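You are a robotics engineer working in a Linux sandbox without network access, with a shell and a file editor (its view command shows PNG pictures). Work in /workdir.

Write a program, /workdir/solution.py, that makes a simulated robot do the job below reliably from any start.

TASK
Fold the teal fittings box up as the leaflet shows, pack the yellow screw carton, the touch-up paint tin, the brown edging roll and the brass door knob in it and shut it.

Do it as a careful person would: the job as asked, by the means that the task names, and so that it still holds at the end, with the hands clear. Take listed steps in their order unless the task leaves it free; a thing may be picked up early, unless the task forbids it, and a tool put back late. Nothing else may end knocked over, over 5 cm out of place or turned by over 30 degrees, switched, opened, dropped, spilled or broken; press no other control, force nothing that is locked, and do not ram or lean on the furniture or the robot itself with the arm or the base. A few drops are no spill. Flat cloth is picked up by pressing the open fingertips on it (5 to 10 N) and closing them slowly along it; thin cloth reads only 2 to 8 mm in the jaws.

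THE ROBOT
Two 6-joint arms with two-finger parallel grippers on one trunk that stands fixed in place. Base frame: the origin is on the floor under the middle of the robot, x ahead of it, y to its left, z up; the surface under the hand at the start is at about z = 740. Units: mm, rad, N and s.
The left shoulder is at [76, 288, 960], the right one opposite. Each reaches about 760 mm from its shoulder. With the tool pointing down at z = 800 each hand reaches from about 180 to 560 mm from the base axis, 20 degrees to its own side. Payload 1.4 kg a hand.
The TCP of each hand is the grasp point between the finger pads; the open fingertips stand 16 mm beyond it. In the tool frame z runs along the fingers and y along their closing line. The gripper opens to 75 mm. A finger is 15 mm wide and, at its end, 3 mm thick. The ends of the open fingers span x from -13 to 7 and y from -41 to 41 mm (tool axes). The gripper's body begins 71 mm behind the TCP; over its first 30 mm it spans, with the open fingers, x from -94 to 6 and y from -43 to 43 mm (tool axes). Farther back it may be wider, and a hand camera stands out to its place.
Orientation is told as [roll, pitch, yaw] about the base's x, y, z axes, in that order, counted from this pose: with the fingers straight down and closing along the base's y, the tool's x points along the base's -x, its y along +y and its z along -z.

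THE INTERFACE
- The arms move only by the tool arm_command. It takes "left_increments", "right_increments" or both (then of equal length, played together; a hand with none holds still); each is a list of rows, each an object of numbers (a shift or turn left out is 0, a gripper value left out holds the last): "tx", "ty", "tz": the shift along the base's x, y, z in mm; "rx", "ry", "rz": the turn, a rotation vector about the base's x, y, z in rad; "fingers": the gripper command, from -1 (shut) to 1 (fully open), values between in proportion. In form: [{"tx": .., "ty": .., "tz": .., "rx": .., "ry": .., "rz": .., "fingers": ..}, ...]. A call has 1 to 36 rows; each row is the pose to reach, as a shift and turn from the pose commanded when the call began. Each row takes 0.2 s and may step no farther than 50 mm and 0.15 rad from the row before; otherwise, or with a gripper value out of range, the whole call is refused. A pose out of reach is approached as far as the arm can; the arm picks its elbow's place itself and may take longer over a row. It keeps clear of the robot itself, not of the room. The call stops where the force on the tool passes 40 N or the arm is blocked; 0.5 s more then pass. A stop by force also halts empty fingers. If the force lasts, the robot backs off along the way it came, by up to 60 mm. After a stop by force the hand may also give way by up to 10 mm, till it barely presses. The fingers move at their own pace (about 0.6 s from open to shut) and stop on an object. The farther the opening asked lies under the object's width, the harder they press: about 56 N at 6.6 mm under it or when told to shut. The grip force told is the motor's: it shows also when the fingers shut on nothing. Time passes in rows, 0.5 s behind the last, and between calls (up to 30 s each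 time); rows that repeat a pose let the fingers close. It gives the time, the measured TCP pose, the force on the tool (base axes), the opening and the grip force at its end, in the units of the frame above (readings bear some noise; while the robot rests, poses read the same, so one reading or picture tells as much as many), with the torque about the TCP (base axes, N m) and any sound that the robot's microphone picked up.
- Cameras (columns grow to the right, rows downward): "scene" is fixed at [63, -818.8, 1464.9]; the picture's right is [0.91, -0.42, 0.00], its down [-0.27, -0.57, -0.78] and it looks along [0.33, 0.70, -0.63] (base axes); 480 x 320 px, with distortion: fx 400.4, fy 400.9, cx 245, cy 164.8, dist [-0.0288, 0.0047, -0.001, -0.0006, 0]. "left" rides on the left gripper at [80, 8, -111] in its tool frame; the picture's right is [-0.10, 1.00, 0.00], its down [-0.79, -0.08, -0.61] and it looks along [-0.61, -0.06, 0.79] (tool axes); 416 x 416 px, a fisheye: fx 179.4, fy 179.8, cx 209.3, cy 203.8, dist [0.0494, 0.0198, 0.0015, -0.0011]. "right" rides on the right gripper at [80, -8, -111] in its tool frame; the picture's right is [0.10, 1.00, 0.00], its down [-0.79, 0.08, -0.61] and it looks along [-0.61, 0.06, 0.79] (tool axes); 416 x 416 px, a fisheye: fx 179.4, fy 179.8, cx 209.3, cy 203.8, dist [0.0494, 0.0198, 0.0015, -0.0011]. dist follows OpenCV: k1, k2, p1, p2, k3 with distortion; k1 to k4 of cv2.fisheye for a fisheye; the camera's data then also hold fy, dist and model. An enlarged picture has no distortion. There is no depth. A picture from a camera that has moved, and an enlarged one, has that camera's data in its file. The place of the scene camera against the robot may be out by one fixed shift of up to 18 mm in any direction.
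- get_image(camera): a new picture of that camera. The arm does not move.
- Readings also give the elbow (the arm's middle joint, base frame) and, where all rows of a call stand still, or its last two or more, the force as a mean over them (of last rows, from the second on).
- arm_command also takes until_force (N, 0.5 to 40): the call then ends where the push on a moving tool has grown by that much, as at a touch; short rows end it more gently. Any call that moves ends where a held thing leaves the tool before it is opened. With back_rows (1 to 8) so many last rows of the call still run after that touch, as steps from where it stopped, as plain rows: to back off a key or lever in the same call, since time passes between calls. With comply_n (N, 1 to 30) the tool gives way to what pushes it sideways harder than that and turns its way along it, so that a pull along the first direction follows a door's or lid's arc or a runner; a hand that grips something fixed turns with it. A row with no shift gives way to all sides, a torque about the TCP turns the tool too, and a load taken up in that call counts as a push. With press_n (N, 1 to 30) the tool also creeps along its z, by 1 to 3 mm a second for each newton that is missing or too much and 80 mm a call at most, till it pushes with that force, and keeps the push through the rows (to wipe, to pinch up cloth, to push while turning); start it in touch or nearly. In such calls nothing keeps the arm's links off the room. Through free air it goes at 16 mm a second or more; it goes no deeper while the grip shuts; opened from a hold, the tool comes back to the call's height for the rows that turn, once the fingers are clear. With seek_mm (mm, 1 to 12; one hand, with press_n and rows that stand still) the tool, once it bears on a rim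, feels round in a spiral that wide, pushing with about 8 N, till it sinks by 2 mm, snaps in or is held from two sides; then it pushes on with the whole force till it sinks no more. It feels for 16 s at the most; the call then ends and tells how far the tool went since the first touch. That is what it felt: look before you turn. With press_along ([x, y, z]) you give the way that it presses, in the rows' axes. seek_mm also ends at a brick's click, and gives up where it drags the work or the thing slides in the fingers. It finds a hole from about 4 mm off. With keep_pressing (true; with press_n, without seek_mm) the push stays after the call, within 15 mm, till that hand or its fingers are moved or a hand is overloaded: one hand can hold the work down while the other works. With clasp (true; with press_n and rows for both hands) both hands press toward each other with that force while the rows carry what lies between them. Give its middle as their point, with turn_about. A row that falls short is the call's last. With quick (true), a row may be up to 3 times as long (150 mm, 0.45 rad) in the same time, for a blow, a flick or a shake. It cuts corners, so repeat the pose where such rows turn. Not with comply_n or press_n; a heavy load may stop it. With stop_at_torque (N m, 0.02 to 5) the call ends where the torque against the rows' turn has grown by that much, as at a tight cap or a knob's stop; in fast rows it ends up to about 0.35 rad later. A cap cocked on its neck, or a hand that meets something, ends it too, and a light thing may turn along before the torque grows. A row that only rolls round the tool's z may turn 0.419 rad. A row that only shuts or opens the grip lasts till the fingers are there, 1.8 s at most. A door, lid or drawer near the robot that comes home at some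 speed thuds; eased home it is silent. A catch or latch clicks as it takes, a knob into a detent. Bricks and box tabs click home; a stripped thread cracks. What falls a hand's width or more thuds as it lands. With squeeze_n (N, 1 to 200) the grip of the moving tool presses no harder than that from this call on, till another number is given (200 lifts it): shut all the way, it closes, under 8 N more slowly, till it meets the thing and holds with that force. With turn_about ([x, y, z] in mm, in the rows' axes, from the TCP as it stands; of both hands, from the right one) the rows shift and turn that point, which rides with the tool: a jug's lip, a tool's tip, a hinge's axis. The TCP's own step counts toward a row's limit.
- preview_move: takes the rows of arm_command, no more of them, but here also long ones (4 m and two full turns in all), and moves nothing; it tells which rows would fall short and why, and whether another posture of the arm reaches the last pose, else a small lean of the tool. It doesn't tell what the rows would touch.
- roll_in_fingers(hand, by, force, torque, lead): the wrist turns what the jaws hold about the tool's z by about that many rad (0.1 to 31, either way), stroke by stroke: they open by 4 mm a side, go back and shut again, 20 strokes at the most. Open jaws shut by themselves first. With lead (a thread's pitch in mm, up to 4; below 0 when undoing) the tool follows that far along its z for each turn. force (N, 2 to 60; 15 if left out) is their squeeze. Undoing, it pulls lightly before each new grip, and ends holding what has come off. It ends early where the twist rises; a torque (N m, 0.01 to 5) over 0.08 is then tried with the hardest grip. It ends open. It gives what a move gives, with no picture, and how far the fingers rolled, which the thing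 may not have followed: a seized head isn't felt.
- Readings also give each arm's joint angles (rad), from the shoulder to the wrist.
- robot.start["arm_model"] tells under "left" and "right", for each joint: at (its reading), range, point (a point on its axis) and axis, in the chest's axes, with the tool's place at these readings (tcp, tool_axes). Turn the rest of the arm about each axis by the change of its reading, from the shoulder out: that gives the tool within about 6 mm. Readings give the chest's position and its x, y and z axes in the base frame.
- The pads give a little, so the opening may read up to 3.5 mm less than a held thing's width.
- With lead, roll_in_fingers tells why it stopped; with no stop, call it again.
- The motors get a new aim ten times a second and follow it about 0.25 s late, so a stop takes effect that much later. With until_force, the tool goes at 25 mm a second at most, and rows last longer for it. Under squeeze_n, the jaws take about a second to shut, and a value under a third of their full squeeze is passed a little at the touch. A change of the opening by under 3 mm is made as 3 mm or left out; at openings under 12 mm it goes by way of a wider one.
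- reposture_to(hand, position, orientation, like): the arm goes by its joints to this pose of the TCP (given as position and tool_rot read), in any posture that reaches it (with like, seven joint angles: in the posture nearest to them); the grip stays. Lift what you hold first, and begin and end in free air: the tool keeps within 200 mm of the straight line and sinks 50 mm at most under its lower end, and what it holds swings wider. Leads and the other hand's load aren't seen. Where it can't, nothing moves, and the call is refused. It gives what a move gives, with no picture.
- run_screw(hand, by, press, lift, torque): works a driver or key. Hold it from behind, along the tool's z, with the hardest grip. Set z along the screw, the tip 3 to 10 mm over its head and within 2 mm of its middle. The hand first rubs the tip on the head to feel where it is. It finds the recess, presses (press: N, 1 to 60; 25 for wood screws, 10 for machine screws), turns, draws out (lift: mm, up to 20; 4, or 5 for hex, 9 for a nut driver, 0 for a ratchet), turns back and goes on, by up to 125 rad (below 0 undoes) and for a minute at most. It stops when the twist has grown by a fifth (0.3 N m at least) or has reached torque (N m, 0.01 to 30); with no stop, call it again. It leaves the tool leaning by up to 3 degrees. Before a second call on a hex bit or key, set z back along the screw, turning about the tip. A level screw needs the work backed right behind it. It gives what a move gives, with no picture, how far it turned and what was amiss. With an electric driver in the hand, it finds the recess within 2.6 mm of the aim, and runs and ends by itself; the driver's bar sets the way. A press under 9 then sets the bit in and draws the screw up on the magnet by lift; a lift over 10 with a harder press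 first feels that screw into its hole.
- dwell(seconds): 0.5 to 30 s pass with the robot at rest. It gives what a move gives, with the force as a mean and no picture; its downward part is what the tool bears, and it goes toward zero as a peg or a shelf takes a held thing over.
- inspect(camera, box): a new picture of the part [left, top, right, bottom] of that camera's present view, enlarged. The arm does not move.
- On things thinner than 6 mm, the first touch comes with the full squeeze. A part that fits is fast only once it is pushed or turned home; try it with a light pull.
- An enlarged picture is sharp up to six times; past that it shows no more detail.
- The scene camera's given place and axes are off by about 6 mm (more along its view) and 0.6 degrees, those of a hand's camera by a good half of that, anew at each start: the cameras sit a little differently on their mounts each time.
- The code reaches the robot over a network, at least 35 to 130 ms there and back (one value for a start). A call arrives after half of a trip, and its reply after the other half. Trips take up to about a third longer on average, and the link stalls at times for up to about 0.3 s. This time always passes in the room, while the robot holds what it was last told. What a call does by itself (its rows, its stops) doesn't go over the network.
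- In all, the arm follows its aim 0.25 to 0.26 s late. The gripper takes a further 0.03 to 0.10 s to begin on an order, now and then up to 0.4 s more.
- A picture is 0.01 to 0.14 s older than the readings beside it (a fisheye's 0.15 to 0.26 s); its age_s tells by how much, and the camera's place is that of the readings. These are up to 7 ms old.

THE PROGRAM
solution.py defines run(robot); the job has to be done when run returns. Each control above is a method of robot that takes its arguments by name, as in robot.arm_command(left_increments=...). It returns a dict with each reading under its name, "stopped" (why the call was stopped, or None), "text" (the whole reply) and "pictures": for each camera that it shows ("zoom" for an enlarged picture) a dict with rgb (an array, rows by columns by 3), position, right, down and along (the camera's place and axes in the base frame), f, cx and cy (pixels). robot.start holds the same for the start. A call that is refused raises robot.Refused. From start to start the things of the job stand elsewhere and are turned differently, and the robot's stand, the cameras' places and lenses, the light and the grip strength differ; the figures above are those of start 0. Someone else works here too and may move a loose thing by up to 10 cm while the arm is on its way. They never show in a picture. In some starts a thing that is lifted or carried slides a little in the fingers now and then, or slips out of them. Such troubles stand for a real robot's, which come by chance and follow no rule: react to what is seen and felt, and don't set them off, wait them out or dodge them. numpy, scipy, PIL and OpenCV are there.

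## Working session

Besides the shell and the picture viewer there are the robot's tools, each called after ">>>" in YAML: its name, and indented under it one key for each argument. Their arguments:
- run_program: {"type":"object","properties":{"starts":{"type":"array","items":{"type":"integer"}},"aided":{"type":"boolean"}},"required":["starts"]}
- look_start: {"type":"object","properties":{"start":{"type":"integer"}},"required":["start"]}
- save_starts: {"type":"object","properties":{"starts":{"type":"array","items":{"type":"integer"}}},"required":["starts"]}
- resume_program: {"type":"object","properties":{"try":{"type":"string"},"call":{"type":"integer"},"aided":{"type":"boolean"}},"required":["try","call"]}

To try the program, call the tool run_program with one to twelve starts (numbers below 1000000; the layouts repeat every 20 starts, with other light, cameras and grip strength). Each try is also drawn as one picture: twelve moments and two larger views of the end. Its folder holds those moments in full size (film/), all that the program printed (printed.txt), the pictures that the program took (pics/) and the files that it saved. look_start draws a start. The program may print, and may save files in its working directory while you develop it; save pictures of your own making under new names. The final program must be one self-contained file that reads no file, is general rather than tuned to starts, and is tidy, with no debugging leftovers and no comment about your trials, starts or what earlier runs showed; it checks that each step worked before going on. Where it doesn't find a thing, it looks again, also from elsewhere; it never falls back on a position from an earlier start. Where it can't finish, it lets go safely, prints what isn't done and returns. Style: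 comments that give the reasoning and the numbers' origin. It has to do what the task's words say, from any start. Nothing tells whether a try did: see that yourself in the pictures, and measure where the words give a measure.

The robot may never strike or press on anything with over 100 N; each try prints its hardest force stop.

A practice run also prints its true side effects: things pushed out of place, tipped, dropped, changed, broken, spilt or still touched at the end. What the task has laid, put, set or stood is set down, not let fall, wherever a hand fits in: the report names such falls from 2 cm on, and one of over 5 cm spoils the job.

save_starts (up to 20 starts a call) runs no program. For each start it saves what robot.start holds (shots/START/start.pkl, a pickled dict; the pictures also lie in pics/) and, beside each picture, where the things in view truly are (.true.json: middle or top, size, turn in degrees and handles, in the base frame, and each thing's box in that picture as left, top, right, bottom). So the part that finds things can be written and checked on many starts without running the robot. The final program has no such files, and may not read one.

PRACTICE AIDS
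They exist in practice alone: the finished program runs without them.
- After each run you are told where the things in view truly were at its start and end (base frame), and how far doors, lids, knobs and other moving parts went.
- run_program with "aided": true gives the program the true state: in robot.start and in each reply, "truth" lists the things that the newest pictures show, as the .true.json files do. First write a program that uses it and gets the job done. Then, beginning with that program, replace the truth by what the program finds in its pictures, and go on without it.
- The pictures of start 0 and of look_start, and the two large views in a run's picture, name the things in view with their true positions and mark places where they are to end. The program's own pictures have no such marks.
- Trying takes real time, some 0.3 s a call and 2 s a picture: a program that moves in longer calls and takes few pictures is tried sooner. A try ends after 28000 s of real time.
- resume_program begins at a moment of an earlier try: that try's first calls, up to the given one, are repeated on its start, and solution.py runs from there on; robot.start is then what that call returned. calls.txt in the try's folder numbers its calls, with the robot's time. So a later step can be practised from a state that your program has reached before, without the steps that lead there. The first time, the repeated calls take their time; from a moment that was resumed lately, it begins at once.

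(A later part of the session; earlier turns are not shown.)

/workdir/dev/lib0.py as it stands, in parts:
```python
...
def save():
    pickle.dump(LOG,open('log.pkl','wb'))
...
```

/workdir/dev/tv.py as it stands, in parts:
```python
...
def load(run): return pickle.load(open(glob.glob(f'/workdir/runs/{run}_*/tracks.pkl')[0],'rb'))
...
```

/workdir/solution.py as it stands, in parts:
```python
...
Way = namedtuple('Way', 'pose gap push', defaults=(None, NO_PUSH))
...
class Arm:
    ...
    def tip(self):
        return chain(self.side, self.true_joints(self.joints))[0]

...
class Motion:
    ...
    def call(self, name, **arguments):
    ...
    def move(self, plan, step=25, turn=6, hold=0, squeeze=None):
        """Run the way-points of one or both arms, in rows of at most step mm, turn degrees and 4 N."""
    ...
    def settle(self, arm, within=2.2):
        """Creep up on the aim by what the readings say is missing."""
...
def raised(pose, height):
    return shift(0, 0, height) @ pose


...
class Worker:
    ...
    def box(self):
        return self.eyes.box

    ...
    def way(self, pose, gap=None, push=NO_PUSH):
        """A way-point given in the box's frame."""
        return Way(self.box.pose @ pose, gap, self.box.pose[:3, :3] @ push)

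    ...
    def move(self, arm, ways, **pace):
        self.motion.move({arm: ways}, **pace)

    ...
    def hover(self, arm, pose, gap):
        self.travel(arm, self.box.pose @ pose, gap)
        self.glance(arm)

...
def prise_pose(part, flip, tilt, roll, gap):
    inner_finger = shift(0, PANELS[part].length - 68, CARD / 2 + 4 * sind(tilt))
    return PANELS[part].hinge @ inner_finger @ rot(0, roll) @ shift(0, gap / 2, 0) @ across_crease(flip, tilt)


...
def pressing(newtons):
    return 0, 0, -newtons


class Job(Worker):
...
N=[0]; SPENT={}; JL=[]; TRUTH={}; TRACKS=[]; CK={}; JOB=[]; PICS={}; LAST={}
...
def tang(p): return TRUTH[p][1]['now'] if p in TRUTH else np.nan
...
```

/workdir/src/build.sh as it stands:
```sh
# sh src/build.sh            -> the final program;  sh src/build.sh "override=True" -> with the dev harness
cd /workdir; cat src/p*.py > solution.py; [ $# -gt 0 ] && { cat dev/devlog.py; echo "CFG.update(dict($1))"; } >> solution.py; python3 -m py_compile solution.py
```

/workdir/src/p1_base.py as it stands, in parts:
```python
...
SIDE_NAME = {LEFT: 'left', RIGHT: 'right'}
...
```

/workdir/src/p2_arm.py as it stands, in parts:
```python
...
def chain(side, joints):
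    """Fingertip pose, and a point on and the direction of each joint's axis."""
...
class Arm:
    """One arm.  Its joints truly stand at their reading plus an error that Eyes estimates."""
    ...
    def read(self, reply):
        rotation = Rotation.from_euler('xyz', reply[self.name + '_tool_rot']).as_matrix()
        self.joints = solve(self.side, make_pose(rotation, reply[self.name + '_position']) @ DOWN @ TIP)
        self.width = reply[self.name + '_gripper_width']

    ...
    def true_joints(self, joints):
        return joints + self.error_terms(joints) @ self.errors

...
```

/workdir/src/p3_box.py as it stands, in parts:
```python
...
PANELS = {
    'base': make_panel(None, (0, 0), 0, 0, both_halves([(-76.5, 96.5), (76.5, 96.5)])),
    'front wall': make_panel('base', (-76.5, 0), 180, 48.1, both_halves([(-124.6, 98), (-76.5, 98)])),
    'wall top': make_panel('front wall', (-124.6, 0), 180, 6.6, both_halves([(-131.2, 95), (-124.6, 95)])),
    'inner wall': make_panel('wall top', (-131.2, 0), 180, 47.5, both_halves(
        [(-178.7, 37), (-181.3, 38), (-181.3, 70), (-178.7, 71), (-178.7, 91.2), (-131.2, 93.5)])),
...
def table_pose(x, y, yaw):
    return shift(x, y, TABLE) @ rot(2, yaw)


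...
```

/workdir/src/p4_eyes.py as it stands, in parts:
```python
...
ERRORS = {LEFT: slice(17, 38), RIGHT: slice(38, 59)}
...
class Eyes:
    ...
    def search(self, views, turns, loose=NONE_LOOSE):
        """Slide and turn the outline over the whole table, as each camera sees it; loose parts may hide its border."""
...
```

```bash
cd /workdir; awk '($1>=103 && $1<=146) || $1>=223' runs/061_start2/full.txt | grep -v 'travel<travel' | sed 's/<raise_panel<stepped//;s/<prise<raise_panel//' | cut -c1-100; python3 dev/tv.py 061 107 115
```

```text
105 see glance<hover<prise OK 119,1 at 319,57,15 by 0,-0,0 err -7,2,1
106 prise l -1,-114,14 lag -2,-0,0 F -1,4,2 w74.9 
107 settle l -2,-115,14 lag -0,1,-2 F -1,-0,1 w74.9 
108 settle l 0,-113,13 lag -0,1,-4 F 4,-8,-2 w74.9 
109 prise l -0,-114,2 lag 0,-1,-0 F 1,-3,17 w74.9 rs0.0
110 prise l -1,-111,3 lag -2,-2,-2 F -2,-2,16 w63.5 rs0.2
111 prise l -0,-106,13 lag -3,10,-7 F -0,-1,18 w29.3 rs0.1
112 prise l -0,-114,64 lag 2,2,-3 F -2,9,-0 w74.9 rs0.1
115 see look OK 382,4 at 319,58,15 by 0,1,-0 err -7,2,1 rs -0/0.1
115 -- folding the right side up 206.4
117 see glance<hover<prise OK 118,2 at 319,58,15 by -0,0,0 err -7,2,1
118 prise l -0,-114,14 lag 1,1,-1 F 1,-2,2 w74.9 
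119 prise l -1,-114,2 lag -2,1,0 F -1,4,18 w74.9 rs0.1
120 prise l -0,-110,3 lag -2,-1,-1 F 0,-6,17 w65.4 rs0.0
121 prise l -0,-107,13 lag -4,4,-4 F 0,-4,18 w50.9 rs0.1
122 prise l -0,-114,64 lag 2,2,-2 F -2,9,0 w74.9 rs0.1
125 see look OK 383,3 at 319,59,15 by -0,1,-0 err -7,2,1 rs -0/0.1
125 -- folding the right side up 217.7
127 see glance<hover<prise OK 119,2 at 319,59,15 by 0,0,-0 err -7,2,1
128 prise l -0,-114,14 lag 1,2,-3 F -0,-2,2 w74.9 
129 settle l -0,-114,14 lag -1,1,-1 F -4,9,1 w74.9 
130 prise l -0,-114,2 lag -3,-2,1 F 1,-1,17 w74.5 rs0.1
131 prise l -1,-111,3 lag -3,-2,-1 F -1,-1,17 w62.3 rs0.5
132 prise l -0,-106,13 lag -4,5,-5 F 0,-3,18 w38.8 rs0.1
133 prise l -0,-114,64 lag 0,0,-0 F -1,4,0 w74.9 rs0.1
136 see look OK 387,4 at 318,62,14 by -1,3,-0 err -7,3,0 rs -1/0.1
136 -- folding the right side up 230.7
138 see glance<hover<prise OK 119,1 at 318,61,14 by 0,-1,-0 err -7,2,0
139 prise l -0,-114,14 lag -0,0,-0 F 1,-1,2 w74.9 
140 prise l -0,-114,2 lag -1,2,0 F -0,-1,17 w74.9 rs0.1
141 prise l -1,-111,3 lag -2,-1,-2 F 1,-6,17 w63.1 rs0.3
142 prise l -0,-106,13 lag -4,4,-4 F 0,-4,19 w49.8 rs0.1
143 prise l -0,-114,64 lag 1,1,-3 F -3,7,-1 w74.9 rs0.1
146 see look OK 387,4 at 318,63,14 by 0,2,-0 err -7,3,1 rs -1/0.1
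146 -- folding the right side up 241.7
224 see glance<hover<prise OK 118,1 at 316,70,13 by -0,-1,0 err -7,3,1
225 prise l -0,-114,14 lag -1,1,-2 F 1,-2,1 w74.9 
226 settle l 0,-114,14 lag -1,2,-2 F -2,6,0 w74.9 
227 settle l -1,-114,14 lag -0,-2,-1 F 1,-3,-2 w74.9 
228 prise l -0,-114,2 lag -0,-2,-1 F -1,3,16 w74.9 rs0.3
229 prise l -1,-111,3 lag -2,-2,-2 F 0,-4,16 w62.3 rs0.5
230 prise l -0,-106,13 lag -4,-0,-4 F 1,-1,17 w48.6 rs4.0
231 prise l -0,-114,64 lag 2,0,-2 F -2,6,-0 w74.5 rs4.0
234 see look OK 382,4 at 316,70,13 by 1,-0,-0 err -8,4,1 rs 3/4.0
234 -- folding the right side up 343.8
236 see glance<hover<prise OK 119,1 at 316,69,13 by 0,-1,-0 err -8,3,1
237 prise l -0,-114,14 lag 0,0,-1 F 1,-1,2 w74.5 
238 prise l -0,-114,2 lag -1,1,-0 F -1,3,16 w74.5 rs4.0
239 prise l -1,-111,3 lag -1,-1,-1 F 1,-4,16 w65.7 rs4.0
240 prise l -0,-107,13 lag -3,-2,-2 F -1,-6,13 w57.4 rs30.5
241 prise l -0,-114,64 lag -1,2,-3 F -4,7,0 w74.9 rs9.3
244 see look OK 363,7 at 317,69,13 by 0,-0,0 err -7,3,1 rs 9/9.3
244 -- folding the right side up 355.7
246 see glance<hover<prise OK 117,3 at 317,69,13 by 0,-0,-0 err -7,3,1
247 prise l -0,-114,14 lag -1,2,-2 F 1,-1,1 w74.9 
248 settle l 0,-114,14 lag -1,2,-1 F -1,4,1 w74.9 
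249 settle l 0,-114,14 lag 0,-0,-1 F -2,6,2 w74.9 
250 prise l -0,-114,2 lag -1,-2,-0 F 1,2,17 w74.5 rs9.3
251 prise l -1,-111,3 lag -0,-2,-1 F -1,-1,17 w63.1 rs9.6
252 prise l -0,-107,10 lag -2,-4,-1 F -1,-3,16 w58.1 rs29.5
253 prise l -0,-102,16 lag -3,-10,-3 F -0,-5,13 w43.7 rs36.0
254 prise l -0,-114,64 lag 1,-0,-1 F -2,7,-0 w74.5 rs15.1
257 see look OK 350,4 at 317,75,12 by -0,6,-1 err -7,4,1 rs 15/15.1
258 release_all l -8,-120,97 lag 1,-1,-1 F -1,2,-3 w74.5 Traceback (most recent call last):
  File "/workdir/dev/tv.py", line 33, in <module>
    rec=[t for t in T if t['n']==n][-1]; E,V,g=replay(rec,P)
        ~~~~~~~~~~~~~~~~~~~~~~~~~~~^^^^
IndexError: list index out of range
```

```bash
cd /workdir; cat > dev/pr.py <<'EOF'
import sys,glob,re
exec(open('/workdir/dev/tv.py').read().split("if __name__")[0])
for run in sys.argv[1:]:
    d=glob.glob(f'/workdir/runs/{run}_*')[0]; T,P=load(run); JL=pickle.load(open(d+'/jl.pkl','rb')); txt=open(d+'/full.txt').read().split('\n')
    pr=[r for r in JL if r[1].startswith('prise')]
    for i,r in enumerate(pr):
        if abs(r[8][2]+19)<.1 and abs(pr[i-1][8][2]+13)<.1:
            rec=[t for t in T if t['n']<r[0]][-1]; st=rec['after']; a=Arm(r[2]); a.errors=st[ERRORS[r[2]]]; a.sense=r[7]
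            l=[[x for x in txt if x.startswith(f'{r[0]+k} prise')][0] for k in(-1,0,1)]
            name=re.search(r' ([a-z]+)[-\d.]+$',l[1].strip())
            if not name: continue
            part={'ls':'left side','rs':'right side','lw':'left wing','rw':'right wing','flap':'flap'}[name[1]]
            a0=float(re.search(r'[-\d.]+$',l[1].strip())[0])
            if a0>3: continue
            H=np.linalg.inv(table_pose(*st[:3])@PANELS[part].hinge)
            out=[]
            for q,w in((r[4],float(re.search(r' w([\d.]+)',l[1])[1])),):
                M=H@chain(r[2],a.true_joints(q))[0]; flip=np.sign(-M[0,0]); y=M[:3,1]*np.sign(M[1,1])
                print(run,r[0],SIDE_NAME[r[2]][0],name[1],'flip%d'%flip,'tilt%.0f'%np.degrees(np.arcsin(M[0,2]*flip)),'roll%.1f'%np.degrees(np.arcsin(y[2])),'yaw%.1f'%np.degrees(np.arcsin(y[0])),
                  'z%.1f'%(M[2,3]+1.5),'out%.1f'%(M[1,3]+w/2-PANELS[part].length),'w',w,'->',l[2].split(' w')[1], 'q',q[3:].round(1))
EOF
python3 dev/pr.py 061 060 059 050 049 044 043 042 041 2>&1 | cut -c1-130
```

```text
061 110 l rs flip-1 tilt15 roll-2.0 yaw0.3 z0.5 out-0.4 w 63.5 -> 29.3 rs0.1 q [-2.4  0.2  1.2]
061 120 l rs flip-1 tilt15 roll-2.2 yaw0.5 z1.2 out-0.7 w 65.4 -> 50.9 rs0.1 q [-2.4  0.2  1.2]
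061 131 l rs flip-1 tilt15 roll-1.9 yaw0.6 z1.5 out-0.4 w 62.3 -> 38.8 rs0.1 q [-2.4  0.2  1.2]
061 141 l rs flip-1 tilt15 roll-1.9 yaw0.5 z1.1 out-1.2 w 63.1 -> 49.8 rs0.1 q [-2.5  0.2  1.1]
061 151 l rs flip-1 tilt15 roll-2.2 yaw0.2 z1.0 out-0.7 w 64.2 -> 49.8 rs0.1 q [-2.4  0.2  1.1]
061 163 l rs flip-1 tilt15 roll-2.1 yaw0.7 z1.3 out-0.6 w 63.5 -> 38.8 rs0.1 q [-2.5  0.2  1.1]
061 173 l rs flip-1 tilt14 roll-1.8 yaw0.5 z1.7 out0.9 w 65.4 -> 30.0 rs0.1 q [-2.5  0.2  1.1]
061 185 l rs flip-1 tilt15 roll-2.1 yaw0.5 z1.0 out-0.4 w 65.4 -> 38.4 rs0.1 q [-2.5  0.2  1.1]
061 196 l rs flip-1 tilt15 roll-2.0 yaw0.7 z1.9 out1.2 w 64.2 -> 42.6 rs0.1 q [-2.5  0.2  1.1]
061 206 l rs flip-1 tilt15 roll-2.1 yaw0.3 z1.8 out0.4 w 64.2 -> 49.4 rs0.2 q [-2.5  0.2  1.1]
061 217 l rs flip-1 tilt15 roll-2.0 yaw0.2 z1.3 out0.1 w 66.1 -> 52.4 rs0.3 q [-2.5  0.2  1.1]
061 229 l rs flip-1 tilt15 roll-2.0 yaw0.4 z1.0 out-0.3 w 62.3 -> 48.6 rs4.0 q [-2.5  0.2  1.1]
060 105 l ls flip1 tilt14 roll-2.0 yaw-0.1 z0.7 out0.2 w 66.6 -> 63.4 ls26.0 q [-2.8  0.2  0.6]
060 155 r rs flip-1 tilt14 roll-2.4 yaw0.1 z0.9 out-0.1 w 66.4 -> 63.6 rs26.4 q [-2.8 -0.1 -0.4]
059 137 l ls flip1 tilt14 roll-1.8 yaw-0.1 z0.8 out1.8 w 66.6 -> 60.5 ls26.5 q [-2.8  0.2  1. ]
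059 185 r rs flip-1 tilt14 roll-2.0 yaw0.2 z2.6 out3.0 w 65.1 -> 63.0 rs26.8 q [-2.8 -0.  -0.2]
059 376 l lw flip1 tilt15 roll-1.6 yaw0.2 z2.5 out2.3 w 66.6 -> 64.2 lw24.5 q [-2.8  0.2  1.2]
059 438 r rw flip-1 tilt15 roll-2.2 yaw0.3 z1.1 out4.3 w 68.8 -> 65.3 rw31.2 q [-2.3  0.1  0.2]
059 510 l flap flip1 tilt15 roll-2.1 yaw-0.2 z0.3 out1.5 w 66.4 -> 47.0 flap7.1 q [-2.8 -0.1 -0.2]
050 616 r rw flip-1 tilt15 roll-1.8 yaw-0.2 z0.2 out3.4 w 68.5 -> 63.1 rw31.0 q [-2.5  0.1  0.2]
050 675 l flap flip1 tilt15 roll-2.3 yaw-0.1 z0.7 out-0.4 w 66.6 -> 54.0 flap5.5 q [-2.6 -0.2 -0.7]
049 565 l lw flip1 tilt15 roll-1.5 yaw0.2 z2.5 out2.9 w 67.6 -> 42.9 lw6.0 q [-2.7  0.3  1.2]
Traceback (most recent call last):
  File "/workdir/dev/pr.py", line 4, in <module>
    d=glob.glob(f'/workdir/runs/{run}_*')[0]; T,P=load(run); JL=pickle.load(open(d+'/jl.pkl','rb')); txt=open(d+'/full.txt').read(
                                                                            ~~~~^^^^^^^^^^^^^^^^^^
FileNotFoundError: [Errno 2] No such file or directory: '/workdir/runs/042_start0/jl.pkl'
```

```bash
cd /workdir; cat > dev/xb.py <<'EOF'

def _prise(self, part, arm, flip, tilt):
    for level,sq,tl,N1 in XP:
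        def pose(roll, gap=75): return prise_pose(part, flip, tl, roll, gap)
        def rep(tag):
            M=np.linalg.inv(self.box.pose@PANELS[part].hinge)@arm.tip(); y=M[:3,1]*np.sign(M[1,1])
            print('  ',tag,'w%.1f roll%.1f z%.1f out%.1f'%(arm.width,np.degrees(np.arcsin(y[2])),M[2,3]+1.5,M[1,3]+arm.width/2-48),'ang',tang(part),'grip',LAST['r'][arm.name+'_gripper_force'])
        print(level,sq,tl,N1)
        self.hover(arm, raised(pose(level), 45), 75)
        self.move(arm, self.way(raised(pose(level), 12)))
        self.motion.settle(arm)
        self.move(arm, [self.way(pose(level)), self.way(pose(level), None, pressing(13))], step=6); rep('down')
        self.move(arm, self.way(pose(level, 68), 0, pressing(N1)), hold=5, squeeze=sq); rep('shut')
        if ZOOM:
            from PIL import Image
            Image.fromarray(self.motion.call('inspect',camera=arm.name,box=[140,150,280,230])['pictures']['zoom']['rgb']).save(f'z{N[0]}.png')
        for roll in (3,8,17):
            self.move(arm, self.way(pose(roll, arm.width - 1), None, pressing(N1)), turn=3.5); rep(roll)
            if arm.width<52: break
        eased = raised(arm.tip(), 6)
        self.move(arm, [Way(eased, 75), Way(eased), self.way(raised(pose(0), 60))], squeeze=200)
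        if tang(part)>2: raise Halt
    raise Halt
Job.prise=_prise
EOF
python3 -c "
import pickle;print(list(pickle.load(open('runs/061_start2/ck.pkl','rb'))))"
sh src/build.sh "override=False,resume=('061',115),troubles=1,verbose=False"; cat dev/xb.py >> solution.py; echo "ZOOM=True; XP=[(-2.3,13,15,19),(-5.5,13,15,19),(-2.3,8,15,19),(-2.3,13,0,19)]" >> solution.py
```

```text
[0, 55, 67, 80, 91, 102, 115, 125, 136, 146, 156, 168, 178, 190, 201, 211, 222, 234, 244]
```

>>> resume_program:
  try: "061_start2"
  call: 115
  aided: true

```text
start 2: the program ran to its end; ended at 258 s after 39 calls; force stops 0; side effects: none; picture: runs/062_start2/film.png
truly, at the start (base frame, mm): teal fittings box middle [326.0, 55.0, 741.0], turned -76.0 degrees; yellow screw carton middle [374.0, 353.0, 752.0], turned 126.0 degrees; teal fittings box inside top [328.0, 55.0, 743.0], turned -76.0 degrees; touch-up paint tin middle [319.0, 249.0, 755.0], turned 159.0 degrees; brown edging roll middle [223.0, -197.0, 751.0], turned -22.0 degrees; brass door knob middle [489.0, -233.0, 753.0], turned -134.0 degrees; teal fittings box right side middle [356.0, -62.0, 741.0], turned to 0.0 degrees (shut 90.0, open 0.0); teal fittings box right front ear middle [257.0, -87.0, 741.0], turned to -0.0 degrees (shut 90.0, open 0.0); teal fittings box right back ear middle [453.0, -37.0, 741.0], turned to 0.0 degrees (shut 90.0, open 0.0); teal fittings box front wall middle [228.0, 30.0, 741.0], turned to -0.0 degrees (shut 90.0, open 0.0); teal fittings box left side middle [296.0, 172.0, 741.0], turned to 0.0 degrees (shut 90.0, open 0.0); teal fittings box left back ear middle [393.0, 196.0, 741.0], turned to 0.0 degrees (shut 90.0, open 0.0); teal fittings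 box wall top middle [202.0, 23.0, 741.0], turned to -0.0 degrees (shut 90.0, open 0.0); teal fittings box inner wall middle [176.0, 16.0, 741.0], turned to 0.0 degrees (shut 90.0, open 0.0); teal fittings box back wall middle [424.0, 79.0, 741.0], turned to -0.0 degrees (shut 90.0, open 0.0); teal fittings box left front ear middle [197.0, 146.0, 741.0], turned to -0.0 degrees (shut 90.0, open 0.0)
truly, at the end (base frame, mm): teal fittings box middle [325.0, 63.0, 742.0], turned -76.0 degrees; yellow screw carton middle [369.0, 394.0, 752.0], turned -162.0 degrees; teal fittings box inside top [326.0, 64.0, 743.0], turned -76.0 degrees; touch-up paint tin middle [493.0, 395.0, 755.0], turned 172.0 degrees; brown edging roll middle [348.0, -402.0, 751.0], turned -42.0 degrees; brass door knob middle [483.0, -404.0, 753.0], turned -148.0 degrees; teal fittings box right side middle [353.0, -54.0, 745.0], turned to 7.6 degrees (shut 90.0, open 0.0); teal fittings box right back ear middle [451.0, -29.0, 745.0], turned to 0.3 degrees (shut 90.0, open 0.0); teal fittings box right front ear middle [254.0, -78.0, 745.0], turned to 0.2 degrees (shut 90.0, open 0.0); teal fittings box back wall middle [423.0, 87.0, 742.0], turned to -0.0 degrees (shut 90.0, open 0.0); teal fittings box front wall middle [227.0, 39.0, 742.0], turned to 0.0 degrees (shut 90.0, open 0.0); teal fittings box wall top middle [200.0, 33.0, 742.0], turned to -0.0 degrees (shut 90.0, open 0.0); teal fittings box inner wall middle [174.0, 26.0, 742.0], turned to -0.0 degrees (shut 90.0, open 0.0); teal fittings box right lid wing middle [545.0, 4.0, 742.0], turned to 0.2 degrees (shut 90.0, open 0.0); teal fittings box lid middle [515.0, 110.0, 741.0], turned to 0.0 degrees (shut 90.0, open 0.0);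 teal fittings box left side middle [296.0, 181.0, 742.0], turned to 0.0 degrees (shut 90.0, open 0.0)
truly, parts that move: teal fittings box right side turns from 90 (shut) to 0 (open) degrees: 0 at the start, 0 to 26.3 on the way, 7.6 at the end; teal fittings box right front ear turns from 90 (shut) to 0 (open) degrees: -0 at the start, -0 to 0.3 on the way, 0.2 at the end; teal fittings box right back ear turns from 90 (shut) to 0 (open) degrees: 0 at the start, 0 to 0.3 on the way, 0.3 at the end; teal fittings box front wall turns from 90 (shut) to 0 (open) degrees: -0 at the start, -0 to 0.1 on the way, 0 at the end; teal fittings box left side turns from 90 (shut) to 0 (open) degrees: 0 at the start, 0 to 0 on the way, 0 at the end; teal fittings box left back ear turns from 90 (shut) to 0 (open) degrees: 0 at the start, 0 to 0 on the way, 0 at the end; teal fittings box wall top turns from 90 (shut) to 0 (open) degrees: -0 at the start, -0 to -0 on the way, -0 at the end; teal fittings box inner wall turns from 90 (shut) to 0 (open) degrees: 0 at the start, 0 to 0 on the way, -0 at the end
-2.3 13 15 19
   down w74.5 roll-2.8 z2.6 out5.4 ang 0.1 grip 0.0
   shut w63.1 roll-1.9 z1.3 out-0.9 ang 0.4 grip 10.5
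   3 w62.7 roll3.4 z3.6 out-2.5 ang 7.6 grip 9.6
   8 w61.2 roll8.1 z6.2 out-4.0 ang 13.9 grip 9.0
   17 w31.2 roll15.2 z6.4 out-33.2 ang 0.1 grip 0.1
-5.5 13 15 19
   down w74.1 roll-5.5 z5.2 out5.8 ang 0.2 grip 0.0
   shut w48.6 roll-2.9 z1.8 out0.8 ang 0.2 grip 10.4
   3 w46.7 roll6.7 z5.2 out-2.4 ang 10.3 grip 9.1
-2.3 8 15 19
   down w74.9 roll-2.3 z2.2 out5.7 ang 0.1 grip 0.1
   shut w66.1 roll-2.2 z0.9 out-0.1 ang 0.0 grip 8.1
   3 w65.7 roll3.2 z3.5 out-0.4 ang 7.4 grip 6.6
   8 w45.2 roll6.5 z4.5 out-20.5 ang 0.1 grip 0.0
-2.3 13 0 19
   down w74.9 roll-2.5 z0.2 out6.5 ang 0.3 grip 0.1
   shut w66.1 roll-2.4 z-0.9 out-1.5 ang 0.3 grip 9.2
   3 w65.7 roll2.4 z1.7 out-2.3 ang 7.1 grip 7.9
   8 w65.4 roll7.1 z4.7 out-3.4 ang 13.7 grip 13.0
   17 w57.4 roll17.1 z9.3 out-7.1 ang 26.3 grip 6.0
halted
calls 154 real 143 sim 258.1 {'arm_c': '31,129', 'get_i': '4,7', 'inspe': '4,6'} truth fw0.0 wt-0.0 iw-0.0 bw-0.0 lid0.0 flap0.0 ls0.0 lfe-0.0 lbe0.0 lw0.0 rs7.6 rfe0.2 rbe0.3 rw0.2
```

```bash
cd /workdir; wc src/*.py; cat src/build.sh
```

```text
   112    504   3511 src/p1_base.py
   210   1285  10493 src/p2_arm.py
   139    882   6997 src/p3_box.py
   320   2100  17934 src/p4_eyes.py
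   206   1445  10907 src/p5_room.py
   225   1255  11077 src/p6_worker.py
   290   2037  14322 src/p7_moves.py
   595   3106  30470 src/p8_job.py
  2097  12614 105711 total
# sh src/build.sh            -> the final program;  sh src/build.sh "override=True" -> with the dev harness
cd /workdir; cat src/p*.py > solution.py; [ $# -gt 0 ] && { cat dev/devlog.py; echo "CFG.update(dict($1))"; } >> solution.py; python3 -m py_compile solution.py
```

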